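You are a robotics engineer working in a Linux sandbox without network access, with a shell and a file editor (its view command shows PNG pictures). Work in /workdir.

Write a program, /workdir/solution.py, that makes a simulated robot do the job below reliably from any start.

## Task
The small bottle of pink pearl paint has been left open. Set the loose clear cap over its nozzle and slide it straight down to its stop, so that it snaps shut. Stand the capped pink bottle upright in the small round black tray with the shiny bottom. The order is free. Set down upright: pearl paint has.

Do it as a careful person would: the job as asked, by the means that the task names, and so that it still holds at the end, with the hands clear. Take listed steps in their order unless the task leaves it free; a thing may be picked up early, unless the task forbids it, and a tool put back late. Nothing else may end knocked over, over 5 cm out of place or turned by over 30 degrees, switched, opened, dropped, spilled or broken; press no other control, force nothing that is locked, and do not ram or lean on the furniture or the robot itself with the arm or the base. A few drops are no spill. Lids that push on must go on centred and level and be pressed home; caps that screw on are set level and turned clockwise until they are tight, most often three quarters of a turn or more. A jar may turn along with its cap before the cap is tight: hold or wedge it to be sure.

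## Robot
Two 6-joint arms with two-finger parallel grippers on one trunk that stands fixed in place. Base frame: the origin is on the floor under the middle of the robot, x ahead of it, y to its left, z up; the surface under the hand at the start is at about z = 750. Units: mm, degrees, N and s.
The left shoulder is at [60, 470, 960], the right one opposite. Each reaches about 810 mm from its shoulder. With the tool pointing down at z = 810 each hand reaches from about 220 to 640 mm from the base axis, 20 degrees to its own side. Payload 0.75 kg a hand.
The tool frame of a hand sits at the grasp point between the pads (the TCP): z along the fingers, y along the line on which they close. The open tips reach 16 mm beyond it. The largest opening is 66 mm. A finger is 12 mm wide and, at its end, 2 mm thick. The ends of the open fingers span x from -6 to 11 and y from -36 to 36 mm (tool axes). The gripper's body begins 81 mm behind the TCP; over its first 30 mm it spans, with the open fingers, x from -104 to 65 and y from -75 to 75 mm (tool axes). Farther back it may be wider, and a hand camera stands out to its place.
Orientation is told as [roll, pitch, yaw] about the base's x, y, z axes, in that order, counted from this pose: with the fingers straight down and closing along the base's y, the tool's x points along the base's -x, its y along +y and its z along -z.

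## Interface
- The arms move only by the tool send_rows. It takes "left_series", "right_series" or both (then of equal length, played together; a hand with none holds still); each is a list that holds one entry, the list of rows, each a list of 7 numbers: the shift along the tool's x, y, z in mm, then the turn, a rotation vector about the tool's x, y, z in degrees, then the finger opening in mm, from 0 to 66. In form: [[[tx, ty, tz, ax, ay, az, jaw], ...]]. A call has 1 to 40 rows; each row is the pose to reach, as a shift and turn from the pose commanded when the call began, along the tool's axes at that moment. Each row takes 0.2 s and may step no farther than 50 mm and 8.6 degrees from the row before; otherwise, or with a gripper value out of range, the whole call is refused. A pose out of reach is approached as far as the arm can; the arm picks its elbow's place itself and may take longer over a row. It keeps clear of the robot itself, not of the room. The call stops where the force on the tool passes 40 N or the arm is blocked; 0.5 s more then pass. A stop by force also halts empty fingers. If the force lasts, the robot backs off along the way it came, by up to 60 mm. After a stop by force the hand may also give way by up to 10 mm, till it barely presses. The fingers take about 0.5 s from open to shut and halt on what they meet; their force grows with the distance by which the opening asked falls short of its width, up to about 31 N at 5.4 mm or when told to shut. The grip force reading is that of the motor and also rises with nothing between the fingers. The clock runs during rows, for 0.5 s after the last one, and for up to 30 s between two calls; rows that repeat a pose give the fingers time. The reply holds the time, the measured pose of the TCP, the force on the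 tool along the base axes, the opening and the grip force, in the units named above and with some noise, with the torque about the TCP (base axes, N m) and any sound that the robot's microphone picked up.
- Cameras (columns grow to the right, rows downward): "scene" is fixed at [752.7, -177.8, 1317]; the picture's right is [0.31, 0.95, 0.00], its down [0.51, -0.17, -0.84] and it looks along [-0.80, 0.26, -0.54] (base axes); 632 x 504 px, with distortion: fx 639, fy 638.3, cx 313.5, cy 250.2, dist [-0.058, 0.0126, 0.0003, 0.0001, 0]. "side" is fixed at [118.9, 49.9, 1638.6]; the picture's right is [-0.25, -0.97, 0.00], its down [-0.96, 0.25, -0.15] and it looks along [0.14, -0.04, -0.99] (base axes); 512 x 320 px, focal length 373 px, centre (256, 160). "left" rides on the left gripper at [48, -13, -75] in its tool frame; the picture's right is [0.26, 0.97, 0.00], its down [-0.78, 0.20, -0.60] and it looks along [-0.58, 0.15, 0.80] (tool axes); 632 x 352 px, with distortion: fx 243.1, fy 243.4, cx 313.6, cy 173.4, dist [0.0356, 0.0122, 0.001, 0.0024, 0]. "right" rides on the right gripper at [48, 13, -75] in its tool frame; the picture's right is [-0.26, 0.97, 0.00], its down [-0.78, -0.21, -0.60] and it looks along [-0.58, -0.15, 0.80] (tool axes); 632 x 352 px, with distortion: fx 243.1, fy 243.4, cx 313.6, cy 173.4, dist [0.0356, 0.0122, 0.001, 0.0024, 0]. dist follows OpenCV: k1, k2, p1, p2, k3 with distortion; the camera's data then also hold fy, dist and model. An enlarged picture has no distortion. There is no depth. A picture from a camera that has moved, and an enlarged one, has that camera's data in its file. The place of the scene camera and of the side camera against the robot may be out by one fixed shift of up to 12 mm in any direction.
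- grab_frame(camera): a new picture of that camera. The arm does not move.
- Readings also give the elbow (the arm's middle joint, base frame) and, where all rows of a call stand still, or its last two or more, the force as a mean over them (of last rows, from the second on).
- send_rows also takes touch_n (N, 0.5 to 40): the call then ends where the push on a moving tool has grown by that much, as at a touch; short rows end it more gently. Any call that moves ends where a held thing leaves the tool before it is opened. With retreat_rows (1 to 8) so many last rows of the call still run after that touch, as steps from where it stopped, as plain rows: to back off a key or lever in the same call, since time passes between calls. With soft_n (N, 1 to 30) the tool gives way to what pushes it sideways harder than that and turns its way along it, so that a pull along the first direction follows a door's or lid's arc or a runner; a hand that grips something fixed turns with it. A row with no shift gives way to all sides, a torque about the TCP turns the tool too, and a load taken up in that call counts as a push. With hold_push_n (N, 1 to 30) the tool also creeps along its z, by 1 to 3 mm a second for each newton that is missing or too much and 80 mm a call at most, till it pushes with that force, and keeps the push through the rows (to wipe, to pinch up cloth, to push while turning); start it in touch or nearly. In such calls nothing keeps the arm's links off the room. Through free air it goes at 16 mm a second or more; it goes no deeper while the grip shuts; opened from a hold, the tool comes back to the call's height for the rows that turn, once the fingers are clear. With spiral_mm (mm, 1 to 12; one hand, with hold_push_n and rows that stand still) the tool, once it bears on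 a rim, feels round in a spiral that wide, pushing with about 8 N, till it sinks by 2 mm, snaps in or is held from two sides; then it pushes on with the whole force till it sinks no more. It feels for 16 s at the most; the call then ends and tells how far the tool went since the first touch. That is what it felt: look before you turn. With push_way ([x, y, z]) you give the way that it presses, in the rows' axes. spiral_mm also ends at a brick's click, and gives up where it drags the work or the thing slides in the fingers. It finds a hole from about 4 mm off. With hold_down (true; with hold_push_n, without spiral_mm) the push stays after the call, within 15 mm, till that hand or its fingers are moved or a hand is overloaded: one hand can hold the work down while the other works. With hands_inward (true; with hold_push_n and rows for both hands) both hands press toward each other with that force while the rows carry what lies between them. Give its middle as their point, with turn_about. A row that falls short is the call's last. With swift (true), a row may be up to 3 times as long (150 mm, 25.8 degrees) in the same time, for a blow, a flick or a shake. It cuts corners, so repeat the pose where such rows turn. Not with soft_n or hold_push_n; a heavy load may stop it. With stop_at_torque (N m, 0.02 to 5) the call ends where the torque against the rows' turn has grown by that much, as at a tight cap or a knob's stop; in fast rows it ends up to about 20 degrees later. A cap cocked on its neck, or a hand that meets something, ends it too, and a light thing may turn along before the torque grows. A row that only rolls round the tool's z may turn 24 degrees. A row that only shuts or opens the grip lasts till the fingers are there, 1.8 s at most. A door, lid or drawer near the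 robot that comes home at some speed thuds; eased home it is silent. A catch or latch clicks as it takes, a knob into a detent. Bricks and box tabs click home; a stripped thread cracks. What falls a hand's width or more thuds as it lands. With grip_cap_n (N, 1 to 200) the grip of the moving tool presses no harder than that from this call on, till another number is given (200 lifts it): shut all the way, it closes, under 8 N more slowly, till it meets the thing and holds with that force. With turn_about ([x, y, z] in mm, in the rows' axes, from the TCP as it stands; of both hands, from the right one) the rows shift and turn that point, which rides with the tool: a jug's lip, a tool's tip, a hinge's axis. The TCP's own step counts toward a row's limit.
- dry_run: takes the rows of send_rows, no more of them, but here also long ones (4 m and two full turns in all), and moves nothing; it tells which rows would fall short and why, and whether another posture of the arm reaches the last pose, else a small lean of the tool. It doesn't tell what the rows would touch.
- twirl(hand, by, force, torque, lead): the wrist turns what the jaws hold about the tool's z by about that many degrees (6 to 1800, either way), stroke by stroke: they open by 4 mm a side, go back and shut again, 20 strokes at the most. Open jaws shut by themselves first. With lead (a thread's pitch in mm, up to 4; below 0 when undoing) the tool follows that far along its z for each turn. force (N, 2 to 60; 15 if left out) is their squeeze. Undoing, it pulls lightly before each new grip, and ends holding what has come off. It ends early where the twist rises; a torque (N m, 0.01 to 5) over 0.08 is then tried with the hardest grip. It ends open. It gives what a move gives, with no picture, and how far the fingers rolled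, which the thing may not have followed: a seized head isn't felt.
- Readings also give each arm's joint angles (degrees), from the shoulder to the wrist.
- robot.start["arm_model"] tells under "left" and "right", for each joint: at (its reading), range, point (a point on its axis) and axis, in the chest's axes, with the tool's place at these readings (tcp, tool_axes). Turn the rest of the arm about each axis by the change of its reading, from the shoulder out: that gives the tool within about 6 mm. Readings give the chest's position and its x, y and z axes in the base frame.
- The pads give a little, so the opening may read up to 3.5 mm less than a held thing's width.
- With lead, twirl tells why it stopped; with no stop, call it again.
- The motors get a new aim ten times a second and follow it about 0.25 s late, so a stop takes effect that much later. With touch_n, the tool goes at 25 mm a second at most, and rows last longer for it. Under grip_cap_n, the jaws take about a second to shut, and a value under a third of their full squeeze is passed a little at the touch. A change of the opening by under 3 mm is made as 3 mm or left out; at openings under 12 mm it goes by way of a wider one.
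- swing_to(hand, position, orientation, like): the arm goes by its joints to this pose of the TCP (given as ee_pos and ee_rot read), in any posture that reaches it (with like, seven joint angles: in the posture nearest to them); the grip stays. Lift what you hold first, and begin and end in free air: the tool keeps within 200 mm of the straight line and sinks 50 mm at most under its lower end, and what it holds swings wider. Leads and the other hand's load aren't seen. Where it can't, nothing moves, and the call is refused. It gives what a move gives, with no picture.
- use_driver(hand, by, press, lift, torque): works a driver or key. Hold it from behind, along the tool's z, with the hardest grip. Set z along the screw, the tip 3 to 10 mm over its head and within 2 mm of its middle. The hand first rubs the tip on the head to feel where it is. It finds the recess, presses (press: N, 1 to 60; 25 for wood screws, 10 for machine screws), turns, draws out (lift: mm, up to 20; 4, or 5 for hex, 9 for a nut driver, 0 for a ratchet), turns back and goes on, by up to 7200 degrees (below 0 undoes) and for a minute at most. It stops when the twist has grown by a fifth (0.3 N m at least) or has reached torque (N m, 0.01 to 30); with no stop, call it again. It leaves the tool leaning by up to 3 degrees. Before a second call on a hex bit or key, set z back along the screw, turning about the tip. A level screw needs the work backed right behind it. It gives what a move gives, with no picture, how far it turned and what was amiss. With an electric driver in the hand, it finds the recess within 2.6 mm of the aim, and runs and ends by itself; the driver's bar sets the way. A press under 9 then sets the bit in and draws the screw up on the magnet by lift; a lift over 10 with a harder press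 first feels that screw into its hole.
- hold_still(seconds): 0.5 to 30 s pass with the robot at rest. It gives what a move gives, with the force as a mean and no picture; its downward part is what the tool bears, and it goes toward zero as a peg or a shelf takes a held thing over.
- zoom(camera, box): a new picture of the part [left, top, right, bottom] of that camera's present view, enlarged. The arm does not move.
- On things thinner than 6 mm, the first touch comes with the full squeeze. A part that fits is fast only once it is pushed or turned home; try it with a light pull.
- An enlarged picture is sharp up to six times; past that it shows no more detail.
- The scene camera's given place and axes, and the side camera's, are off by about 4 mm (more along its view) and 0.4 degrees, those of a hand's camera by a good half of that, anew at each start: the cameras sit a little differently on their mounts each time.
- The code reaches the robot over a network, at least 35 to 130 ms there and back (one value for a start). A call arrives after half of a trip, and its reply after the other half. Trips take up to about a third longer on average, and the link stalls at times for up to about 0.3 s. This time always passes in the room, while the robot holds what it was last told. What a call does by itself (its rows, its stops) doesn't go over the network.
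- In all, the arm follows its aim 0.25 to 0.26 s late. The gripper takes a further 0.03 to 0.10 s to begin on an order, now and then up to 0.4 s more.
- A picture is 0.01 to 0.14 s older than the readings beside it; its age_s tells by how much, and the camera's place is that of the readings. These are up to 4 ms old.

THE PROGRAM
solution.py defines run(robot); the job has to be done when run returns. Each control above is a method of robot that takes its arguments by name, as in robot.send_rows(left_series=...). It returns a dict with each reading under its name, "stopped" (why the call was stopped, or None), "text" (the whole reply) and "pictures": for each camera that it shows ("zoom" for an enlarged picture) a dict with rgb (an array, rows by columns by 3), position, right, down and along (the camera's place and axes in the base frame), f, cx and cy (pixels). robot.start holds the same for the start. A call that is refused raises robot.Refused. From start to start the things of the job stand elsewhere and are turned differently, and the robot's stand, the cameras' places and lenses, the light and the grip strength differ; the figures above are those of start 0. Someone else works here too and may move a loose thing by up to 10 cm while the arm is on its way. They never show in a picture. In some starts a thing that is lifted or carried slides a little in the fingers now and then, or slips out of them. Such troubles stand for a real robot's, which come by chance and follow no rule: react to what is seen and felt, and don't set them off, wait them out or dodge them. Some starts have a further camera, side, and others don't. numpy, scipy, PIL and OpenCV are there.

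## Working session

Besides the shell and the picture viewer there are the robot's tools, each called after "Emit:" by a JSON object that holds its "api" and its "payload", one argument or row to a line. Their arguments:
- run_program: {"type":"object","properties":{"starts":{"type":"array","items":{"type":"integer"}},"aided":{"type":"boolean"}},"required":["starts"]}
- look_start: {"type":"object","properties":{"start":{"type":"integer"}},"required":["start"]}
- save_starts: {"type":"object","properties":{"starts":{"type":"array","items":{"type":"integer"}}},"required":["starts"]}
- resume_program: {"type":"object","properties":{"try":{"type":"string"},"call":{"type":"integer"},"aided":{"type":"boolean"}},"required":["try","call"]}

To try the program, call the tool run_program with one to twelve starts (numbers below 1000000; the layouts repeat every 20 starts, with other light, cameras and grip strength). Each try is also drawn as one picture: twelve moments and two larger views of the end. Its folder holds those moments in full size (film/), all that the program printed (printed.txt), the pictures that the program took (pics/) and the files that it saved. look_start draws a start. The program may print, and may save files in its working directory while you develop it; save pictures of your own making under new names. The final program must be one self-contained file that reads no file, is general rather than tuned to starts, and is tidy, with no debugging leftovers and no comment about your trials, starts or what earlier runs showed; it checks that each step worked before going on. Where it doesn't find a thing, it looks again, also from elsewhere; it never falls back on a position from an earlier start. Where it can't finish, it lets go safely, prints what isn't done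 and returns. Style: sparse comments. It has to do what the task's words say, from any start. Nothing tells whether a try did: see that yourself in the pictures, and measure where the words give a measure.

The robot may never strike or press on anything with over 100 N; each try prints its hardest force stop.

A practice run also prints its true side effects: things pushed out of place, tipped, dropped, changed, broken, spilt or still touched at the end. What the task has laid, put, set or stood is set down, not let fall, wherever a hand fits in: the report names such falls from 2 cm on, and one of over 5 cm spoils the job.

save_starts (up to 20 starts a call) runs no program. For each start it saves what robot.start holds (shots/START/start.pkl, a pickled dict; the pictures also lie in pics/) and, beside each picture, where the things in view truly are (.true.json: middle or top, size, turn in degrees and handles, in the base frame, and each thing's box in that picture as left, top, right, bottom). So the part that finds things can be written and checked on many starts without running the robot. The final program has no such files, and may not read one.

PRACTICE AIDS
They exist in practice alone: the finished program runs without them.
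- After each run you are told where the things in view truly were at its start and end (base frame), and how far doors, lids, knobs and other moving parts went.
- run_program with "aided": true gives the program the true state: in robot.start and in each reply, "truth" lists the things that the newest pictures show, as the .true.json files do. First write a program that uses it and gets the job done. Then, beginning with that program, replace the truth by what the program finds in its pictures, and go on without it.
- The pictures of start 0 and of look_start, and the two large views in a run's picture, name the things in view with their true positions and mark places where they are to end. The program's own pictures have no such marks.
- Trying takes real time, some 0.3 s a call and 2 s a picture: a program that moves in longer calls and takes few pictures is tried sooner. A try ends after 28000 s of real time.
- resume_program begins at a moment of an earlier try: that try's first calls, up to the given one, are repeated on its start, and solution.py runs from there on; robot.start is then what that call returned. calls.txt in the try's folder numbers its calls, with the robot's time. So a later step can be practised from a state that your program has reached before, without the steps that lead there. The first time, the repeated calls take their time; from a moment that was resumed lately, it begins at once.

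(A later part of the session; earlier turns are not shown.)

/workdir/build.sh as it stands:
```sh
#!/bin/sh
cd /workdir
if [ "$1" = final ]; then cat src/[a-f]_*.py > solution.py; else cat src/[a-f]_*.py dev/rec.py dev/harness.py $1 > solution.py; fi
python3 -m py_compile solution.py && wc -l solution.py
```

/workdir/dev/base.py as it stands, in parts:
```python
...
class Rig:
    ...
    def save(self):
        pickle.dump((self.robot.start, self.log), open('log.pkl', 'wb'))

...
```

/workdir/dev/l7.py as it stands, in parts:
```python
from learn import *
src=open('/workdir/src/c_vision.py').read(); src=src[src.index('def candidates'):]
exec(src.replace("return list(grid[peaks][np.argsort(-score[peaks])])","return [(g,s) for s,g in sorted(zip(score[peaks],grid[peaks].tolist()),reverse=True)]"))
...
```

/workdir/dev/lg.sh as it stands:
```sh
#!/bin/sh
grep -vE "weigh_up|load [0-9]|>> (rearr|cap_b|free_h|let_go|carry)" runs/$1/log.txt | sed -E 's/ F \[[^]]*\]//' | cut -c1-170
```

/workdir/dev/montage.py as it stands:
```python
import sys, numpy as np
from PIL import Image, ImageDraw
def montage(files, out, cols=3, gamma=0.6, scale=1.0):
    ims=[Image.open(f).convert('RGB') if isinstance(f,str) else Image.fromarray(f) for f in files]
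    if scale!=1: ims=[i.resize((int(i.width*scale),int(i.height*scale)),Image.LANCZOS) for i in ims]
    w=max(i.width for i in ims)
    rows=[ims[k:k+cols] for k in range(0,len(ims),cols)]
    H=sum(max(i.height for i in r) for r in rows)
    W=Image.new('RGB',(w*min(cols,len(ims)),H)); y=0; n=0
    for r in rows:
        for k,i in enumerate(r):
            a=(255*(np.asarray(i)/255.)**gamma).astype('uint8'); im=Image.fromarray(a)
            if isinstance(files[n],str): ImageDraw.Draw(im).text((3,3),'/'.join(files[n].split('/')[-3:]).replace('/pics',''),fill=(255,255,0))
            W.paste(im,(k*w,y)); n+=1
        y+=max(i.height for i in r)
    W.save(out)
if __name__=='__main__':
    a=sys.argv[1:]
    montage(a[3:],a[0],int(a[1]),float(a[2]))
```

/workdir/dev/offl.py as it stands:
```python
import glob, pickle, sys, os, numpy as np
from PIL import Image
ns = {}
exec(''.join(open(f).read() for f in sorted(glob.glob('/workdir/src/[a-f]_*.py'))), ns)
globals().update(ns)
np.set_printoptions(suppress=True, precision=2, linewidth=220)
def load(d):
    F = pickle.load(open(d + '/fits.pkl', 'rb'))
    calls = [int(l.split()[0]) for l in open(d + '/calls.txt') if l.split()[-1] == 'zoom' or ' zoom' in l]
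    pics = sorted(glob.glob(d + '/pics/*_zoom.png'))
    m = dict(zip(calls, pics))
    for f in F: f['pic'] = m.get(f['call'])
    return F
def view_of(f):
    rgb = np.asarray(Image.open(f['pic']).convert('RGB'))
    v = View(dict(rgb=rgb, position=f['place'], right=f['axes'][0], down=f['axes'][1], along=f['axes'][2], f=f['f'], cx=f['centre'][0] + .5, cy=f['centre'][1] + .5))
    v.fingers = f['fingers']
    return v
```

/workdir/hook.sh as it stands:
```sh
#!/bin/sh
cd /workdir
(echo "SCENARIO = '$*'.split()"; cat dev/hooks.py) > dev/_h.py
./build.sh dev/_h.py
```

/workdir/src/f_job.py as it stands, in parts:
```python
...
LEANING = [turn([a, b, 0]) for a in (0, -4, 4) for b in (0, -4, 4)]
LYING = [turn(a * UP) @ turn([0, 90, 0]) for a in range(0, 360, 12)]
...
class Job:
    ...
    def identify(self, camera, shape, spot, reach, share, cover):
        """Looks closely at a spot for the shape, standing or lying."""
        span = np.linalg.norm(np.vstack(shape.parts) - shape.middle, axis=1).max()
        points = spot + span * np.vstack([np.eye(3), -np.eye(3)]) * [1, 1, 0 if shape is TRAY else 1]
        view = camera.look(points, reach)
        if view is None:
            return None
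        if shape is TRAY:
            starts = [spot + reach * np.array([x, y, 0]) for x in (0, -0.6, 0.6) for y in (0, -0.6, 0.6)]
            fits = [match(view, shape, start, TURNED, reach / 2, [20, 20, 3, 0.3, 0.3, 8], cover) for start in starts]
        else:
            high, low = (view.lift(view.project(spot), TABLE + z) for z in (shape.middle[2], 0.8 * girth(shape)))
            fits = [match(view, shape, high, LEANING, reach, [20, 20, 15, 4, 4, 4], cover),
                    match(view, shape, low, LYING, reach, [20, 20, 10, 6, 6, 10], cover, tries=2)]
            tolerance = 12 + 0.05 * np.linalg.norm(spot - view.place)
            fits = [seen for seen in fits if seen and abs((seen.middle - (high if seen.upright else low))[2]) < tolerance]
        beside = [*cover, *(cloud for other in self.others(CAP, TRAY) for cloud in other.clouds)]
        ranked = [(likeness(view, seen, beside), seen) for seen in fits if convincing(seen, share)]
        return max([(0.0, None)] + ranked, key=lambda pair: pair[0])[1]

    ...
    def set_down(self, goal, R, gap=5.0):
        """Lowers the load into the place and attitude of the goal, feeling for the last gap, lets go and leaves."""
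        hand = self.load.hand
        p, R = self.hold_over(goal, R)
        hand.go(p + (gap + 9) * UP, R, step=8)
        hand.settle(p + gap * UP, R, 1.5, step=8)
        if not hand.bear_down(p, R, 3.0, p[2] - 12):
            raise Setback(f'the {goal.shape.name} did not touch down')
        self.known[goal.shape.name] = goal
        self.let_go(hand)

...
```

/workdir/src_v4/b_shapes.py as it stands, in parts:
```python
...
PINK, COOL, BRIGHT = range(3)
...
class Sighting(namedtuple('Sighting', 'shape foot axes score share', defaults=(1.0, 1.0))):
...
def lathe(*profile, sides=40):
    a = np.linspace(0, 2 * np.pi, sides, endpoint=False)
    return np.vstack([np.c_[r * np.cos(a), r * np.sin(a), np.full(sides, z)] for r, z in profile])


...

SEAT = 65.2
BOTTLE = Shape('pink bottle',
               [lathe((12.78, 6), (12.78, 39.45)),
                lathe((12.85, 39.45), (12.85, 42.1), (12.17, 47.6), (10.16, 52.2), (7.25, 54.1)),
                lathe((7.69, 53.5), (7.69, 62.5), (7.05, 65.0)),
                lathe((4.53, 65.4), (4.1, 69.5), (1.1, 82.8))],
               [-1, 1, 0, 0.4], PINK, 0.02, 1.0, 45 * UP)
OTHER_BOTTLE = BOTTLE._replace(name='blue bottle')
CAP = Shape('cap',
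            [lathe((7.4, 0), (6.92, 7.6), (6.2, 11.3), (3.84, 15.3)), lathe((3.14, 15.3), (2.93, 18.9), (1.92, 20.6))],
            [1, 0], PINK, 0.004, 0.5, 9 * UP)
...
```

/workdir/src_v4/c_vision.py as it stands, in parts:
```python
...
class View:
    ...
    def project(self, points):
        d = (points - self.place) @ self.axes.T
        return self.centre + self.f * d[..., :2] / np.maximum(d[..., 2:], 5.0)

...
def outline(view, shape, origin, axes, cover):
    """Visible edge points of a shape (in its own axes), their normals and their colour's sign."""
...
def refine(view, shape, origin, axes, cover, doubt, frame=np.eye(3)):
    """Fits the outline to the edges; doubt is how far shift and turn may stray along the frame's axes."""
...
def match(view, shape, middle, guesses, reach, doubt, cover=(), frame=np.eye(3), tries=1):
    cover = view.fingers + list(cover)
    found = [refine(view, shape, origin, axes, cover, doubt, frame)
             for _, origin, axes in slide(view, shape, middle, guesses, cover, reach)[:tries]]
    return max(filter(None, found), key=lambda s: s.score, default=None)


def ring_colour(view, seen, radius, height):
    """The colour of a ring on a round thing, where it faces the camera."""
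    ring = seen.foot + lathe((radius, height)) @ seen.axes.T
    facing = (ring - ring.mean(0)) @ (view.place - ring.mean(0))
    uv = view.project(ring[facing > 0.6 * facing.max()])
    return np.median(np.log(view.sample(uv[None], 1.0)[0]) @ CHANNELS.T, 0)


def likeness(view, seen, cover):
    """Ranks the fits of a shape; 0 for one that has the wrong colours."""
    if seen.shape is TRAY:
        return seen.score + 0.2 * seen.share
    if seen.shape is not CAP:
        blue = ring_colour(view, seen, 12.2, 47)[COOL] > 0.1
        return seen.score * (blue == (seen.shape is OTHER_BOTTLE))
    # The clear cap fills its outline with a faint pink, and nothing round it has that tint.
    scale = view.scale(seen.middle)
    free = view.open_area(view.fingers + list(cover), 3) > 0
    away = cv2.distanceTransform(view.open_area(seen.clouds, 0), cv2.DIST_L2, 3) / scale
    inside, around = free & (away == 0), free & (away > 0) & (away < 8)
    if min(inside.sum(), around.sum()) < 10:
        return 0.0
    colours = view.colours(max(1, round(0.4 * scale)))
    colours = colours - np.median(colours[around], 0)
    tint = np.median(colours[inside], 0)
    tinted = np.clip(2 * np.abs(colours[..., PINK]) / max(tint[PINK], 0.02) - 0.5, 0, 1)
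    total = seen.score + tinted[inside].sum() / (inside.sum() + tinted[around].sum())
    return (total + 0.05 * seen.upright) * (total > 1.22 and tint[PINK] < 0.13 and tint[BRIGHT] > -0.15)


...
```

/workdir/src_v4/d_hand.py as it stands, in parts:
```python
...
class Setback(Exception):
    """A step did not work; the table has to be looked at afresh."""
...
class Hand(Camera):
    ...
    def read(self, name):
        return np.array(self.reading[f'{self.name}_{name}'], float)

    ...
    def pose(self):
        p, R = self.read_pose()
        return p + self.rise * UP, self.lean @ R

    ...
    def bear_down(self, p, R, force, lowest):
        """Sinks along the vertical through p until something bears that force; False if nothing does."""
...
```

Emit:
{"api": "run_program", "payload": {
  "starts": [103,104,105,106,107,108],
  "aided": true
}}

```text
start 103: the program ran to its end; ended at 423 s after 238 calls; force stops 0; side effects: none; picture: runs/026_start103/film.png
truly, at the start (base frame, mm): pearl paint bottle middle [385.0, -145.0, 791.0], turned -87.0 degrees; paint tray top [415.0, -29.0, 752.0], turned 179.0 degrees; paint tray middle [415.0, -29.0, 756.0], turned 179.0 degrees; chiffon rosette middle [508.0, -281.0, 755.0]; pearl paint cap middle [420.0, -120.0, 760.0], turned -90.0 degrees; chiffon rosette middle [516.0, -220.0, 755.0]; pearl paint cap middle [460.0, 250.0, 826.0], turned -90.0 degrees; pearl paint bottle middle [460.0, 250.0, 791.0], turned -90.0 degrees; old card front middle [605.0, -365.0, 750.0], turned -94.0 degrees; chiffon ribbon middle [512.0, -548.0, 750.0], its own corners [[484.0, -436.0, 750.0], [484.0, -658.0, 751.0], [534.0, -661.0, 750.0], [534.0, -438.0, 750.0]], 100% lying open; coloured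 pencil middle [678.0, -271.0, 753.0], turned -168.0 degrees; glitter glue cap middle [725.0, -255.0, 826.0], turned -102.0 degrees
truly, at the end (base frame, mm): pearl paint bottle middle [417.0, -27.0, 793.0], turned 82.0 degrees; paint tray top [415.0, -29.0, 752.0], turned 179.0 degrees; pearl paint cap middle [460.0, 250.0, 826.0], turned -90.0 degrees; pearl paint bottle middle [460.0, 250.0, 791.0], turned -90.0 degrees; chiffon rosette middle [508.0, -281.0, 755.0]; chiffon rosette middle [516.0, -220.0, 755.0]; chiffon ribbon middle [512.0, -548.0, 750.0], its own corners [[484.0, -436.0, 750.0], [484.0, -658.0, 751.0], [534.0, -661.0, 750.0], [534.0, -438.0, 750.0]], 100% lying open; paper pad middle [564.0, 296.0, 752.0], turned -110.0 degrees; punch lever middle [618.0, 475.0, 806.0], turned to -0.0 degrees (shut 0.0, open 20.0); punch ram middle [615.0, 475.0, 786.0], slid to -0.0 (shut 0.0, open 16.0); old card front middle [605.0, -365.0, 750.0], turned -94.0 degrees; circle punch middle [585.0, 455.0, 775.0], turned -90.0 degrees; card kit pack middle [612.0, 321.0, 756.0], turned -110.0 degrees; card strip middle [555.0, 565.0, 750.0], turned -86.0 degrees; pearl paint cap middle [417.0, -27.0, 827.0], turned -85.0 degrees; paint tray middle [415.0, -29.0, 756.0], turned 179.0 degrees
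truly, parts that move: punch lever turns from 0 (shut) to 20 (open) degrees: -0 at the start, -0 to -0 on the way, -0 at the end; punch ram slides from 0 (shut) to 16 (open) mm: -0 at the start, -0 to -0 on the way, -0 at the end; front flap turns from 0 (shut) to 175 (open) degrees: -0 at the start, -0 to -0 on the way, -0 at the end
HOOK tip_bottle
Setback: the pink bottle has slipped out.
The pink bottle stands capped in the tray.

start 104: the program ran to its end; ended at 275 s after 169 calls; force stops 0; side effects: none; picture: runs/026_start104/film.png
truly, at the start (base frame, mm): pearl paint bottle middle [237.0, 45.0, 791.0], turned 125.0 degrees; paint tray top [263.0, 162.0, 752.0], turned 19.0 degrees; pearl paint cap middle [320.0, -120.0, 760.0], turned -90.0 degrees; pearl paint cap middle [360.0, 250.0, 826.0], turned -90.0 degrees; chiffon rosette middle [417.0, -220.0, 755.0]; pearl paint bottle middle [360.0, 250.0, 791.0], turned -90.0 degrees; sunflower card middle [558.0, -49.0, 751.0], turned -92.0 degrees; sealed kraft envelope middle [559.0, -61.0, 750.0], turned -92.0 degrees; chiffon rosette middle [408.0, -281.0, 755.0]; paint tray middle [263.0, 162.0, 756.0], turned 19.0 degrees; right trim rosette middle [583.0, 26.0, 762.0]; middle trim rosette middle [571.0, 63.0, 761.0]; left trim rosette middle [561.0, 99.0, 760.0]; glitter glue cap middle [625.0, -255.0, 826.0], turned -102.0 degrees; paper pad middle [464.0, 296.0, 752.0], turned -109.0 degrees; front flap middle [622.0, 84.0, 760.0], turned to -0.0 degrees (shut 0.0, open 175.0)
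truly, at the end (base frame, mm): pearl paint bottle middle [265.0, 159.0, 793.0], turned -65.0 degrees; paint tray top [263.0, 162.0, 752.0], turned 19.0 degrees; pearl paint cap middle [360.0, 250.0, 826.0], turned -90.0 degrees; pearl paint bottle middle [360.0, 250.0, 791.0], turned -90.0 degrees; chiffon rosette middle [408.0, -281.0, 755.0]; pearl paint cap middle [265.0, 159.0, 827.0], turned 97.0 degrees; punch lever middle [518.0, 475.0, 806.0], turned to -0.0 degrees (shut 0.0, open 20.0); paper pad middle [464.0, 296.0, 752.0], turned -109.0 degrees; chiffon rosette middle [417.0, -220.0, 755.0]; chiffon ribbon middle [412.0, -548.0, 750.0], its own corners [[384.0, -436.0, 750.0], [384.0, -658.0, 751.0], [434.0, -660.0, 750.0], [434.0, -438.0, 750.0]], 100% lying open; old card front middle [505.0, -365.0, 750.0], turned -94.0 degrees; card kit pack middle [512.0, 321.0, 756.0], turned -109.0 degrees; circle punch middle [485.0, 455.0, 775.0], turned -90.0 degrees; paint tray middle [263.0, 162.0, 756.0], turned 19.0 degrees; card strip middle [455.0, 565.0, 750.0], turned -86.0 degrees; cream rosette middle [586.0, 323.0, 767.0]
truly, parts that move: front flap turns from 0 (shut) to 175 (open) degrees: -0 at the start, -0 to -0 on the way, -0 at the end; punch lever turns from 0 (shut) to 20 (open) degrees: -0 at the start, -0 to -0 on the way, -0 at the end; punch ram slides from 0 (shut) to 16 (open) mm: -0 at the start, -0 to -0 on the way, -0 at the end
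HOOK tip_bottle
Setback: the pink bottle has slipped out.
The pink bottle stands capped in the tray.

start 105: the program ran to its end; ended at 191 s after 153 calls; force stops 0; side effects: none; picture: runs/026_start105/film.png
truly, at the start (base frame, mm): pearl paint bottle middle [322.0, -58.0, 791.0], turned -75.0 degrees; paint tray top [319.0, 186.0, 752.0], turned -58.0 degrees; pearl paint cap middle [410.0, 250.0, 826.0], turned -90.0 degrees; paint tray middle [319.0, 186.0, 756.0], turned -58.0 degrees; pearl paint bottle middle [410.0, 250.0, 791.0], turned -90.0 degrees; pearl paint cap middle [370.0, -120.0, 760.0], turned -90.0 degrees; paper pad middle [514.0, 296.0, 752.0], turned -109.0 degrees; chiffon rosette middle [467.0, -220.0, 755.0]; left trim rosette middle [611.0, 99.0, 760.0]; chiffon rosette middle [458.0, -281.0, 755.0]; middle trim rosette middle [621.0, 63.0, 761.0]; card kit pack middle [562.0, 321.0, 756.0], turned -109.0 degrees; right trim rosette middle [633.0, 26.0, 762.0]; sunflower card middle [608.0, -49.0, 751.0], turned -92.0 degrees; sealed kraft envelope middle [609.0, -61.0, 750.0], turned -92.0 degrees; front flap middle [672.0, 84.0, 760.0], turned to -0.0 degrees (shut 0.0, open 175.0)
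truly, at the end (base frame, mm): pearl paint bottle middle [320.0, 183.0, 793.0], turned -63.0 degrees; paint tray top [319.0, 186.0, 752.0], turned -58.0 degrees; pearl paint cap middle [410.0, 250.0, 826.0], turned -90.0 degrees; pearl paint cap middle [320.0, 183.0, 827.0], turned -108.0 degrees; pearl paint bottle middle [410.0, 250.0, 791.0], turned -90.0 degrees; chiffon rosette middle [458.0, -281.0, 755.0]; paint tray middle [319.0, 186.0, 756.0], turned -58.0 degrees; chiffon rosette middle [467.0, -220.0, 755.0]; paper pad middle [514.0, 296.0, 752.0], turned -109.0 degrees; chiffon ribbon middle [462.0, -548.0, 750.0], its own corners [[434.0, -436.0, 750.0], [434.0, -658.0, 751.0], [484.0, -660.0, 750.0], [484.0, -438.0, 750.0]], 100% lying open; punch lever middle [568.0, 475.0, 806.0], turned to -0.0 degrees (shut 0.0, open 20.0); old card front middle [555.0, -365.0, 750.0], turned -94.0 degrees; card kit pack middle [562.0, 321.0, 756.0], turned -109.0 degrees; circle punch middle [535.0, 455.0, 775.0], turned -90.0 degrees; card strip middle [505.0, 565.0, 750.0], turned -86.0 degrees; cream rosette middle [636.0, 323.0, 767.0]
truly, parts that move: front flap turns from 0 (shut) to 175 (open) degrees: -0 at the start, -0 to -0 on the way, -0 at the end; punch lever turns from 0 (shut) to 20 (open) degrees: -0 at the start, -0 to -0 on the way, -0 at the end; punch ram slides from 0 (shut) to 16 (open) mm: -0 at the start, -0 to -0 on the way, -0 at the end
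HOOK tip_bottle
Setback: a place is beyond the reach of the right arm.
The pink bottle stands capped in the tray.

start 106: the program ran to its end; ended at 192 s after 145 calls; force stops 0; side effects: none; picture: runs/026_start106/film.png
truly, at the start (base frame, mm): pearl paint bottle middle [379.0, -130.0, 791.0], turned 170.0 degrees; paint tray top [385.0, 12.0, 752.0], turned -94.0 degrees; paint tray middle [385.0, 12.0, 756.0], turned -94.0 degrees; pearl paint cap middle [410.0, 200.0, 826.0], turned -90.0 degrees; pearl paint bottle middle [410.0, 200.0, 791.0], turned -90.0 degrees; pearl paint cap middle [370.0, -170.0, 760.0], turned -90.0 degrees; chiffon rosette middle [458.0, -331.0, 755.0]; chiffon rosette middle [466.0, -270.0, 755.0]; old card front middle [555.0, -415.0, 750.0], turned -94.0 degrees; left trim rosette middle [611.0, 49.0, 760.0]; glitter glue cap middle [675.0, -305.0, 826.0], turned -102.0 degrees; paper pad middle [514.0, 246.0, 752.0], turned -110.0 degrees; middle trim rosette middle [621.0, 13.0, 761.0]; right trim rosette middle [633.0, -25.0, 762.0]; sunflower card middle [608.0, -99.0, 751.0], turned -92.0 degrees; coloured pencil middle [628.0, -321.0, 753.0], turned -168.0 degrees
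truly, at the end (base frame, mm): pearl paint bottle middle [386.0, 15.0, 793.0], turned 174.0 degrees; paint tray top [385.0, 12.0, 752.0], turned -94.0 degrees; pearl paint cap middle [410.0, 200.0, 826.0], turned -90.0 degrees; chiffon rosette middle [458.0, -331.0, 755.0]; pearl paint bottle middle [410.0, 200.0, 791.0], turned -90.0 degrees; chiffon rosette middle [466.0, -270.0, 755.0]; punch lever middle [568.0, 425.0, 806.0], turned to -0.0 degrees (shut 0.0, open 20.0); punch ram middle [565.0, 425.0, 786.0], slid to -0.0 (shut 0.0, open 16.0); card strip middle [505.0, 515.0, 750.0], turned -86.0 degrees; paper pad middle [514.0, 246.0, 752.0], turned -110.0 degrees; circle punch middle [535.0, 405.0, 775.0], turned -90.0 degrees; old card front middle [555.0, -415.0, 750.0], turned -94.0 degrees; chiffon ribbon middle [462.0, -598.0, 750.0], its own corners [[434.0, -486.0, 750.0], [434.0, -708.0, 751.0], [484.0, -711.0, 750.0], [484.0, -488.0, 750.0]], 100% lying open; card kit pack middle [562.0, 271.0, 756.0], turned -110.0 degrees; coloured pencil middle [628.0, -321.0, 753.0], turned -168.0 degrees; pearl paint cap middle [386.0, 15.0, 827.0], turned -116.0 degrees
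truly, parts that move: punch lever turns from 0 (shut) to 20 (open) degrees: -0 at the start, -0 to -0 on the way, -0 at the end; punch ram slides from 0 (shut) to 16 (open) mm: -0 at the start, -0 to -0 on the way, -0 at the end; front flap turns from 0 (shut) to 175 (open) degrees: -0 at the start, -0 to -0 on the way, -0 at the end
HOOK tip_bottle
Setback: the pink bottle has slipped out.
The pink bottle stands capped in the tray.

start 107: the program ran to its end; ended at 268 s after 179 calls; force stops 0; side effects: none; picture: runs/026_start107/film.png
truly, at the start (base frame, mm): pearl paint bottle middle [332.0, -155.0, 791.0], turned -144.0 degrees; paint tray top [402.0, 21.0, 752.0], turned -24.0 degrees; pearl paint cap middle [410.0, 200.0, 826.0], turned -90.0 degrees; paint tray middle [402.0, 21.0, 756.0], turned -24.0 degrees; pearl paint bottle middle [410.0, 200.0, 791.0], turned -90.0 degrees; pearl paint cap middle [370.0, -170.0, 760.0], turned -90.0 degrees; chiffon rosette middle [466.0, -270.0, 755.0]; chiffon rosette middle [458.0, -331.0, 755.0]; paper pad middle [514.0, 246.0, 752.0], turned -110.0 degrees; left trim rosette middle [611.0, 49.0, 760.0]; middle trim rosette middle [621.0, 13.0, 761.0]; glitter glue cap middle [675.0, -305.0, 826.0], turned -102.0 degrees; old card front middle [555.0, -415.0, 750.0], turned -94.0 degrees
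truly, at the end (base frame, mm): pearl paint bottle middle [402.0, 22.0, 793.0], turned -133.0 degrees; paint tray top [402.0, 21.0, 752.0], turned -24.0 degrees; pearl paint cap middle [410.0, 200.0, 826.0], turned -90.0 degrees; chiffon rosette middle [458.0, -331.0, 755.0]; pearl paint bottle middle [410.0, 200.0, 791.0], turned -90.0 degrees; chiffon rosette middle [466.0, -270.0, 755.0]; punch lever middle [568.0, 425.0, 806.0], turned to -0.0 degrees (shut 0.0, open 20.0); punch ram middle [565.0, 425.0, 786.0], slid to -0.0 (shut 0.0, open 16.0); card strip middle [505.0, 515.0, 750.0], turned -86.0 degrees; paper pad middle [514.0, 246.0, 752.0], turned -110.0 degrees; circle punch middle [535.0, 405.0, 775.0], turned -90.0 degrees; old card front middle [555.0, -415.0, 750.0], turned -94.0 degrees; chiffon ribbon middle [462.0, -598.0, 750.0], its own corners [[434.0, -486.0, 750.0], [434.0, -708.0, 751.0], [484.0, -711.0, 750.0], [484.0, -488.0, 750.0]], 100% lying open; card kit pack middle [562.0, 271.0, 756.0], turned -110.0 degrees; pearl paint cap middle [402.0, 22.0, 827.0], turned 179.0 degrees; coloured pencil middle [628.0, -321.0, 753.0], turned -168.0 degrees
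truly, parts that move: punch lever turns from 0 (shut) to 20 (open) degrees: -0 at the start, -0 to -0 on the way, -0 at the end; punch ram slides from 0 (shut) to 16 (open) mm: -0 at the start, -0 to -0 on the way, -0 at the end; front flap turns from 0 (shut) to 175 (open) degrees: -0 at the start, -0 to -0 on the way, -0 at the end
HOOK tip_bottle
Setback: the pink bottle has slipped out.
The pink bottle stands capped in the tray.

start 108: the program ran to its end; ended at 257 s after 173 calls; force stops 0; side effects: none; picture: runs/026_start108/film.png
truly, at the start (base frame, mm): pearl paint bottle middle [274.0, -131.0, 791.0], turned 14.0 degrees; paint tray top [322.0, 66.0, 752.0], turned 20.0 degrees; pearl paint cap middle [360.0, 250.0, 826.0], turned -90.0 degrees; paint tray middle [322.0, 66.0, 756.0], turned 20.0 degrees; pearl paint bottle middle [360.0, 250.0, 791.0], turned -90.0 degrees; pearl paint cap middle [320.0, -120.0, 760.0], turned -90.0 degrees; left trim rosette middle [561.0, 99.0, 760.0]; middle trim rosette middle [571.0, 63.0, 761.0]; right trim rosette middle [583.0, 26.0, 762.0]; paper pad middle [464.0, 296.0, 752.0], turned -109.0 degrees; sunflower card middle [558.0, -49.0, 751.0], turned -92.0 degrees; sealed kraft envelope middle [559.0, -61.0, 750.0], turned -92.0 degrees; front flap middle [622.0, 84.0, 760.0], turned to -0.0 degrees (shut 0.0, open 175.0); rose card middle [625.0, 78.0, 758.0], turned -74.0 degrees; card kit pack middle [512.0, 321.0, 756.0], turned -109.0 degrees; chiffon rosette middle [417.0, -220.0, 755.0]
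truly, at the end (base frame, mm): pearl paint bottle middle [322.0, 69.0, 793.0], turned 146.0 degrees; paint tray top [322.0, 66.0, 752.0], turned 20.0 degrees; pearl paint cap middle [360.0, 250.0, 826.0], turned -90.0 degrees; pearl paint bottle middle [360.0, 250.0, 791.0], turned -90.0 degrees; chiffon rosette middle [408.0, -281.0, 755.0]; paper pad middle [464.0, 296.0, 752.0], turned -109.0 degrees; punch lever middle [518.0, 475.0, 806.0], turned to -0.0 degrees (shut 0.0, open 20.0); chiffon rosette middle [417.0, -220.0, 755.0]; punch ram middle [515.0, 475.0, 786.0], slid to -0.0 (shut 0.0, open 16.0); chiffon ribbon middle [412.0, -548.0, 750.0], its own corners [[384.0, -436.0, 750.0], [384.0, -658.0, 751.0], [434.0, -660.0, 750.0], [434.0, -438.0, 750.0]], 100% lying open; old card front middle [505.0, -365.0, 750.0], turned -94.0 degrees; card kit pack middle [512.0, 321.0, 756.0], turned -109.0 degrees; circle punch middle [485.0, 455.0, 775.0], turned -90.0 degrees; card strip middle [455.0, 565.0, 750.0], turned -86.0 degrees; pearl paint cap middle [322.0, 69.0, 827.0], turned -90.0 degrees; cream rosette middle [586.0, 323.0, 767.0]
truly, parts that move: front flap turns from 0 (shut) to 175 (open) degrees: -0 at the start, -0 to -0 on the way, -0 at the end; punch lever turns from 0 (shut) to 20 (open) degrees: -0 at the start, -0 to -0 on the way, -0 at the end; punch ram slides from 0 (shut) to 16 (open) mm: -0 at the start, -0 to -0 on the way, -0 at the end
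HOOK tip_bottle
Setback: the pink bottle has slipped out.
The pink bottle stands capped in the tray.
```

```bash
cd /workdir && ls runs | tail -8 && cp -r src src_v4 && dev/lg.sh 026_start105 | sed -n '/HOOK tip/,$p' | grep -E "##|!!|>>" | cut -c1-150 | head -14; echo; dev/lg.sh 026_start103 | sed -n '/HOOK tip/,$p' | grep -E "##|!! (restand|deliver)|>> (restand|set_down|survey|deliver)" | cut -c1-150 | head -20; ./hook.sh drop_rim
```

```text
025_start97
025_start98
026_start103
026_start104
026_start105
026_start106
026_start107
026_start108
  91.3 74 ## HOOK tip_bottle
  91.3 74 >> pick cap [322. -57. 826.] bottle [322. -57. 791.] tray [319. 186. 756.]
 104.9 86 >> recover cap [321. -56. 837.] bottle [321. -56. 803.] tray [319. 186. 756.]
 104.9 86 >> put_back cap [321. -56. 837.] bottle [321. -56. 803.] tray [319. 186. 756.]
 108.0 90 >> set_down cap [322. -57. 856.] bottle [322. -57. 821.] tray [319. 186. 756.]
 131.7 106 >> deliver cap [322. -56. 826.] bottle [322. -56. 791.] tray [319. 186. 756.]
 131.7 106 >> pick cap [322. -56. 826.] bottle [322. -56. 791.] tray [319. 186. 756.]
 164.6 132 >> set_down cap [321. 184. 860.] bottle [321. 184. 826.] tray [319. 186. 756.]
 188.2 149 >> inspect cap [320. 183. 827.] bottle [320. 183. 793.] tray [319. 186. 756.]

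  99.6 77 ## HOOK tip_bottle
 130.1 99 >> survey cap [ 464. -116.  763.] bottle [ 441. -142.  763.] tray [415. -29. 756.]
 136.2 103 >> restand cap [ 464. -116.  763.] bottle [ 441. -142.  763.] tray [415. -29. 756.]
 188.4 121 >> set_down cap [280. -71. 793.] bottle [304. -96. 797.] tray [415. -29. 756.]
 210.6 137 >> restand cap [278. -72. 763.] bottle [302. -97. 763.] tray [415. -29. 756.]
 269.4 153 >> set_down cap [ 340. -128.  766.] bottle [ 337. -126.  800.] tray [415. -29. 756.]
 291.9 169 >> restand cap [291. -79. 763.] bottle [264. -58. 763.] tray [415. -29. 756.]
 357.1 188 >> set_down cap [301. -62. 872.] bottle [300. -61. 837.] tray [415. -29. 756.]
 378.4 203 >> deliver cap [301. -56. 826.] bottle [301. -56. 791.] tray [415. -29. 756.]
 402.6 222 >> set_down cap [415. -27. 854.] bottle [415. -27. 820.] tray [415. -29. 756.]
1423 solution.py
```

```bash
cd /workdir && dev/lg.sh 026_start103 | awk '$2>=135 && $2<=169' | grep -v "blue b" | cut -c1-135 | head -60
```

```text
 209.1 135 go r [ 318.3 -103.8  889.5] err [-0.3  0.8  1.5] jaw 44.1  
 210.6 137   fit 49 pink bottle identify 0.20 1.00 foot [ 337.1 -127.6  738.2] axis [-3.7  0.3 57.2]
 210.6 137   fit 50 pink bottle identify 0.57 0.92 foot [297.6 -90.7 765.2] axis [ 39.9 -41.1  -1.3]
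 210.6 137 >> restand cap [278. -72. 763.] bottle [302. -97. 763.] tray [415. -29. 756.]
 210.6 137 >> pick cap [278. -72. 763.] bottle [302. -97. 763.] tray [415. -29. 756.]
 247.0 138 go r [ 340.7 -135.3  885.7] err [ 0.8 -1.  -2.3] jaw 65.9  
 247.0 140   fit 51 pink bottle identify 0.18 1.00 foot [ 339.  -135.3  731.8] axis [-4.7  7.6 56.6]
 247.0 140   fit 52 pink bottle identify 0.55 1.00 foot [299.4 -95.1 762.1] axis [ 38.8 -42.1  -1.6]
 250.3 142 go r [ 341.7 -139.5  888.1] err [1.1 0.2 0.1] jaw 44.1  
 252.9 143 go r [ 341.9 -139.6  802.5] err [1.3 0.1 0.2] jaw 44.1  
 252.9 144   fit 53 pink bottle track 0.56 1.00 foot [298.9 -96.3 760.8] axis [ 39.2 -41.8  -0.7]
 254.7 145 go r [ 322.9 -122.9  767.8] err [-0.1 -0.9 -0.2] jaw 44.1  
 256.1 146 go r [ 323.8 -121.2  767.9] err [ 0.8  0.8 -0.1] jaw 44.1  
 257.4 147 go r [ 323.3 -121.7  768. ] err [0.3 0.3 0. ] jaw 44.1  
 257.4 148   fit 54 pink bottle track 0.53 1.00 foot [299.  -95.9 761.1] axis [ 38.9 -42.   -2.4]
 260.9 150 go r [ 324.6 -120.8  802.3] err [1.3 0.9 0.2] jaw 24.1  
 260.9 151   fit 55 pink bottle kept 0.48 1.00 foot [299.1 -94.8 793.3] axis [ 39.9 -41.1  -1.6]
 269.4 152 go r [ 339.8 -127.7  829.9] err [ 1.2 -0.1 -0.5] jaw 24.1  
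 269.4 153   fit 60 pink bottle kept 0.52 1.00 foot [ 331.6 -120.3  793.3] axis [-1.5  1.3 57.3]
 269.4 153 >> set_down cap [ 340. -128.  766.] bottle [ 337. -126.  800.] tray [415. -29. 756.]
 271.4 154 go r [ 340.8 -122.4  817.9] err [ 1.6  5.8 13.7] jaw 25.0  
 272.7 155 go r [ 338.9 -122.9  809.1] err [-0.3  5.3 13.9] jaw 24.8  
 274.1 156 go r [ 339.1 -122.4  808.9] err [-0.1  5.8 13.7] jaw 24.6  
 275.4 157 go r [ 338.7 -121.3  808.2] err [-0.5  6.9 13. ] jaw 24.6  
 276.8 158 go r [ 338.4 -120.9  807.7] err [-0.8  7.3 12.5] jaw 24.4  
 278.2 159 go r [ 338.2 -120.8  807.5] err [-1.   7.4 12.3] jaw 24.1  
 288.8 166 go r [ 364.2 -145.3  832.3] err [ 0.3 -0.7 -1.4] jaw 44.1  
 290.4 167 go r [ 363.3 -145.1  887.9] err [-0.9  0.2 -0.1] jaw 44.1  
 291.9 169   fit 65 pink bottle identify 0.16 0.94 foot [ 334.9 -129.9  778.2] axis [-2.1 -2.1 57.2]
 291.9 169   fit 66 pink bottle identify 0.62 1.00 foot [232.5 -33.  759.7] axis [ 45.4 -35.    0.2]
 291.9 169 >> restand cap [291. -79. 763.] bottle [264. -58. 763.] tray [415. -29. 756.]
 291.9 169 >> pick cap [291. -79. 763.] bottle [264. -58. 763.] tray [415. -29. 756.]
```

```bash
cd /workdir && dev/lg.sh 026_start103 | awk '$2>=103 && $2<=122' | grep -E "fit|>>" | grep -v "blue b" | cut -c1-135; cd runs/026_start103; python3 ../../dev/montage.py ../../pics/m.png 3 1 fit050.jpg fit052.jpg fit054.jpg fit055.jpg fit060.jpg fit066.jpg
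```

```text
 136.2 103   fit 28 pink bottle identify 0.21 1.00 foot [ 375.5 -166.2  756.9] axis [-0.4  4.  57.2]
 136.2 103   fit 29 pink bottle identify 0.55 1.00 foot [ 440.  -130.5  761.5] axis [-36.7 -44.   -1.8]
 136.2 103 >> restand cap [ 464. -116.  763.] bottle [ 441. -142.  763.] tray [415. -29. 756.]
 136.2 103 >> pick cap [ 464. -116.  763.] bottle [ 441. -142.  763.] tray [415. -29. 756.]
 170.0 106   fit 30 pink bottle identify 0.17 1.00 foot [ 408.6 -174.9  743.2] axis [-1.5 -1.4 57.3]
 170.0 106   fit 31 pink bottle identify 0.59 0.89 foot [ 442.5 -136.5  764.5] axis [-36.8 -43.9  -1.7]
 175.6 110   fit 32 pink bottle track 0.56 0.92 foot [ 442.3 -136.8  764. ] axis [-36.8 -43.9  -1.3]
 180.2 114   fit 33 pink bottle track 0.56 0.92 foot [ 442.6 -136.4  763.6] axis [-36.7 -44.   -1.7]
 183.4 117   fit 34 pink bottle kept 0.60 0.99 foot [ 444.5 -135.2  796.1] axis [-36.5 -44.1  -2.8]
 185.9 119   fit 39 pink bottle kept 0.56 0.99 foot [ 372.5 -103.1  795.9] axis [  2.2 -57.2  -3.1]
 188.4 121   fit 44 pink bottle kept 0.62 0.99 foot [297.7 -89.7 795.8] axis [ 40.8 -40.2   1.2]
 188.4 121 >> set_down cap [280. -71. 793.] bottle [304. -96. 797.] tray [415. -29. 756.]
```

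View /workdir/pics/m.png

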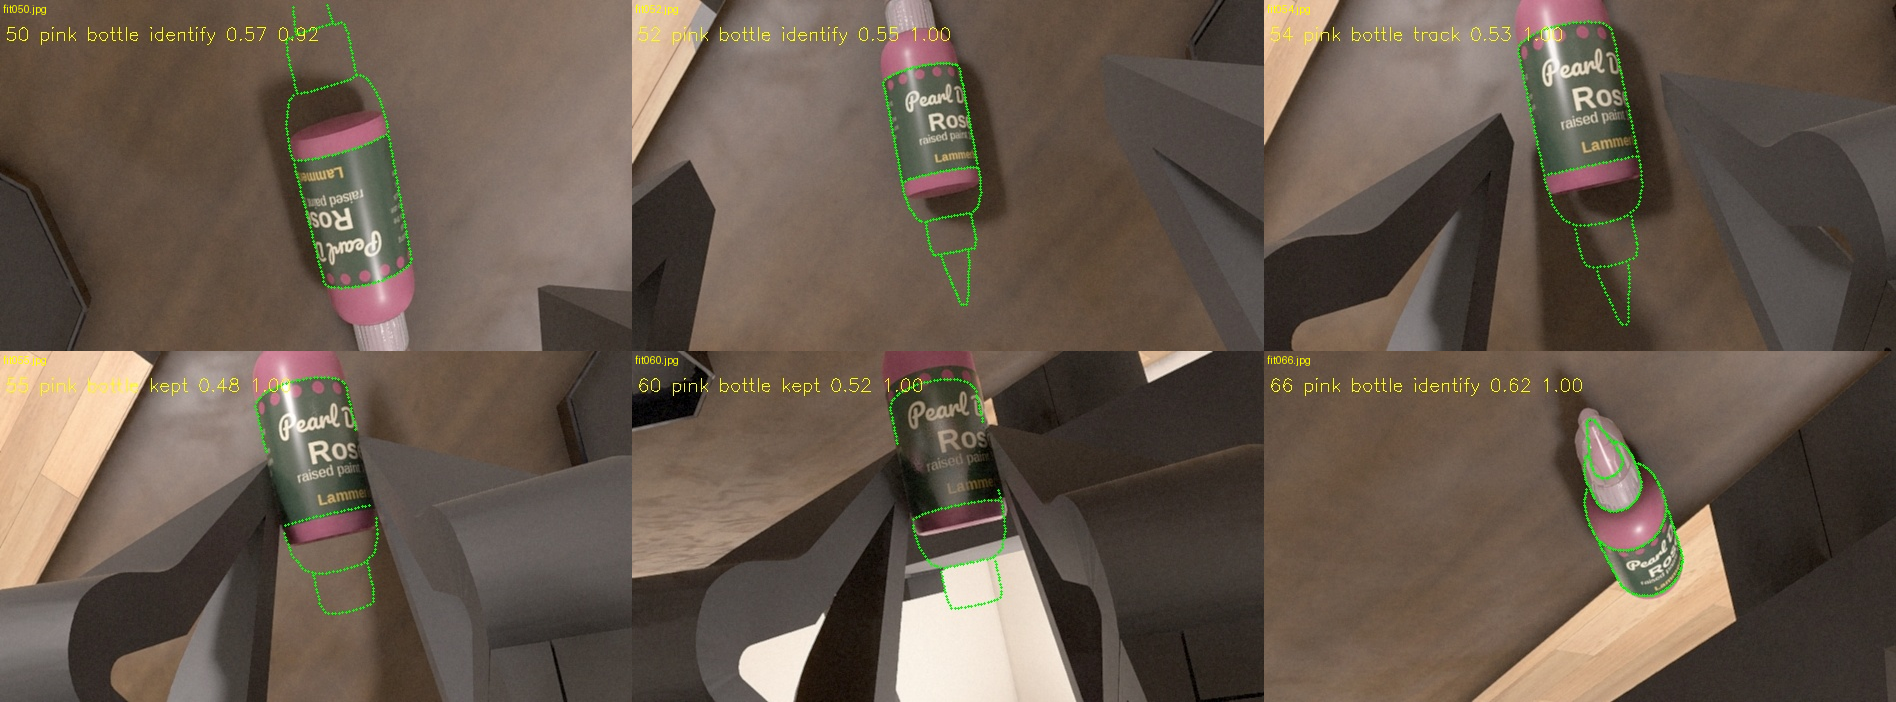

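```bash
cd /workdir && python3 - <<'E'
def sub(s, a, b):
    assert s.count(a) == 1, (s.count(a), a)
    return s.replace(a, b)
p='src/f_job.py'; s=open(p).read()
s=sub(s,'''            fits = [match(view, shape, high, LEANING, reach, [20, 20, 15, 4, 4, 4], cover),
                    match(view, shape, low, LYING, reach, [20, 20, 10, 6, 6, 10], cover, tries=2)]
''','''            doubt = [20, 20, 10, 6, 6, 10]
            flat = match(view, shape, low, LYING, reach, doubt, cover, tries=2)
            fits = [match(view, shape, high, LEANING, reach, [20, 20, 15, 4, 4, 4], cover), flat]
            if flat and shape is not CAP:  # the label fits either way round
                foot, axes = flat.foot + sum(LABEL) * flat.axis, flat.axes * [1, -1, -1]
                fits.append(refine(view, shape, foot, axes, [*view.fingers, *cover], doubt))
''')
s=sub(s,'''        if not hand.bear_down(p, R, 3.0, p[2] - 12):
            raise Setback(f'the {goal.shape.name} did not touch down')
''','''        if not hand.bear_down(p, R, 3.0, p[2] - 12) or hand.pose()[0][2] > p[2] + 8:
            raise Setback(f'the {goal.shape.name} did not touch down where it should')
''')
open(p,'w').write(s)
p='src/b_shapes.py'; s=open(p).read()
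s=sub(s,'''SEAT = 65.2
''','''LABEL, SEAT = (6.0, 39.45), 65.2  # heights on the bottle: the label's edges and the stop of the cap
''')
s=sub(s,'''[lathe((12.78, 6), (12.78, 39.45)),
                lathe((12.85, 39.45), ''','''[lathe((12.78, LABEL[0]), (12.78, LABEL[1])),
                lathe((12.85, LABEL[1]), ''')
open(p,'w').write(s)
E
cat > dev/t.py <<'E'
import sys
sys.path.insert(0, 'dev')
from offl import *
for f in load('runs/026_start103'):
    if f['n'] in (29, 31, 50, 52, 66):
        v = view_of(f); flat = Sighting(BOTTLE, *f['fit'])
        r = refine(v, BOTTLE, flat.foot + sum(LABEL) * flat.axis, flat.axes * [1, -1, -1], f['cover'], [20, 20, 10, 6, 6, 10])
        print(f['n'], '%.2f -> %.2f share %.2f' % (flat.score, r.score, r.share), r.middle, r.axis)
E
python3 dev/t.py && ./hook.sh drop_rim
```

```text
29 0.55 -> 0.49 share 1.00 [ 440.57 -131.08  759.39] [ 0.65  0.76 -0.01]
31 0.59 -> 0.59 share 0.63 [ 445.87 -133.26  754.98] [0.64 0.76 0.13]
50 0.57 -> 0.71 share 0.72 [294.97 -87.87 755.3 ] [-0.69  0.72  0.09]
52 0.55 -> 0.69 share 0.75 [297.33 -94.05 754.61] [-0.68  0.73  0.06]
66 0.62 -> 0.17 share 1.00 [238.1  -37.64 760.88] [-0.78  0.62 -0.12]
1427 solution.py
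```

```bash
cd /workdir && cat > dev/t.py <<'E'
import sys
sys.path.insert(0, 'dev')
from offl import *
ims=[]
for f in load('runs/026_start103'):
    if f['n'] in (29, 31, 50, 52):
        v = view_of(f); flat = Sighting(BOTTLE, *f['fit'])
        r = refine(v, BOTTLE, flat.foot + sum(LABEL) * flat.axis, flat.axes * [1, -1, -1], f['cover'], [20, 20, 10, 6, 6, 10])
        im = (255 * (v.rgb / 255.) ** 0.7).astype('uint8').copy()
        b, n, sg = outline(v, r.shape, r.foot, r.axes, f['cover'])
        for u in v.project(r.foot + b @ r.axes.T): cv2.circle(im, (int(round(u[0])), int(round(u[1]))), 1, (0, 255, 0), -1)
        ims.append(im)
        print(f['n'], ring_colour(v, flat, 12.2, 47), ring_colour(v, r, 12.2, 47), ring_colour(v, flat, 10.5, 51), ring_colour(v, r, 10.5, 51))
Image.fromarray(np.vstack([np.hstack(ims[:2]), np.hstack(ims[2:])])).save('pics/m.png')
E
python3 dev/t.py
```

```text
29 [ 0.48 -0.26  4.3 ] [ 0.45 -0.25  4.62] [ 0.04 -0.31  3.93] [ 0.34 -0.23  4.55]
31 [ 0.35 -0.28  4.21] [ 0.46 -0.24  4.78] [ 0.01 -0.28  3.93] [ 0.28 -0.21  4.69]
50 [ 0.14 -0.31  3.64] [ 0.46 -0.23  4.78] [ 0.01 -0.29  3.52] [ 0.41 -0.22  4.77]
52 [ 0.09 -0.32  3.39] [ 0.45 -0.23  4.72] [ 0.01 -0.29  3.44] [ 0.42 -0.23  4.68]
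```

View /workdir/pics/m.png

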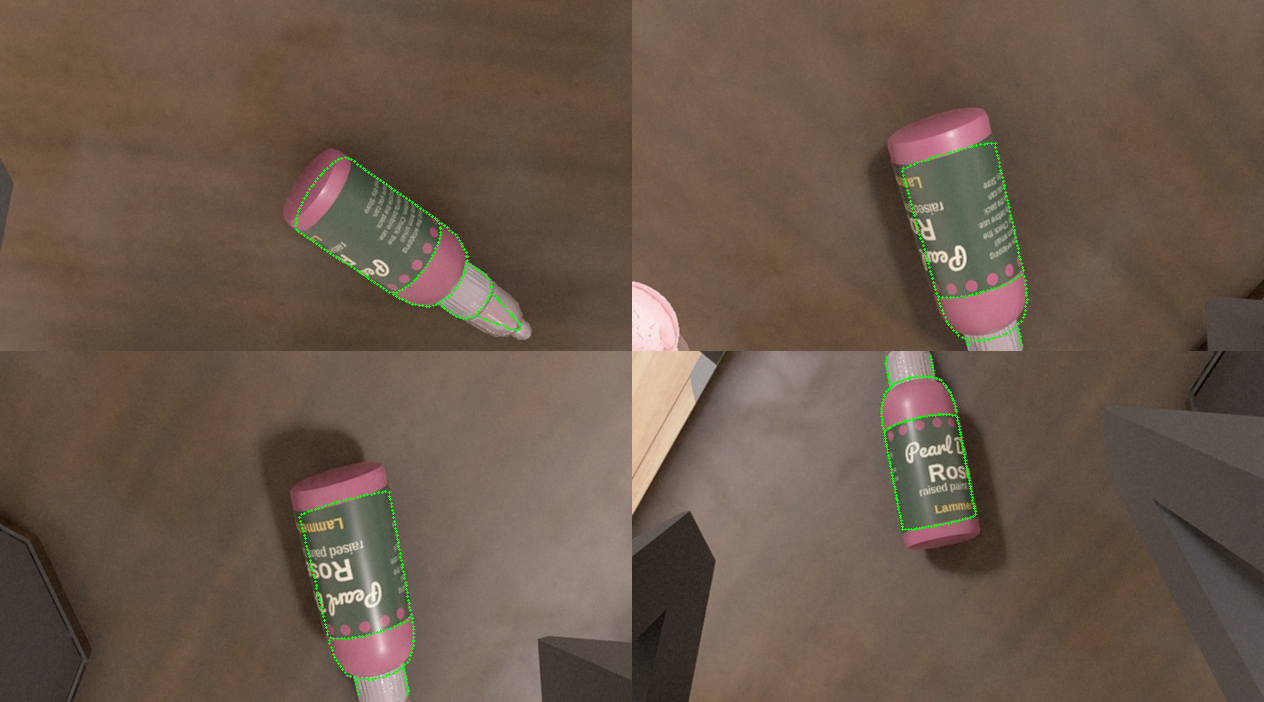

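```bash
cd /workdir && python3 - <<'E'
def sub(s, a, b):
    assert s.count(a) == 1, (s.count(a), a)
    return s.replace(a, b)
p='src/c_vision.py'; s=open(p).read()
s=sub(s,'''        return seen.score * (blue == (seen.shape is OTHER_BOTTLE))
''','''        shoulder = seen.upright or ring_colour(view, seen, 10.5, 51)[PINK] > 0.14
        return seen.score * (shoulder and blue == (seen.shape is OTHER_BOTTLE))
''')
open(p,'w').write(s)
E
./hook.sh drop_rim
```

```text
1428 solution.py
```

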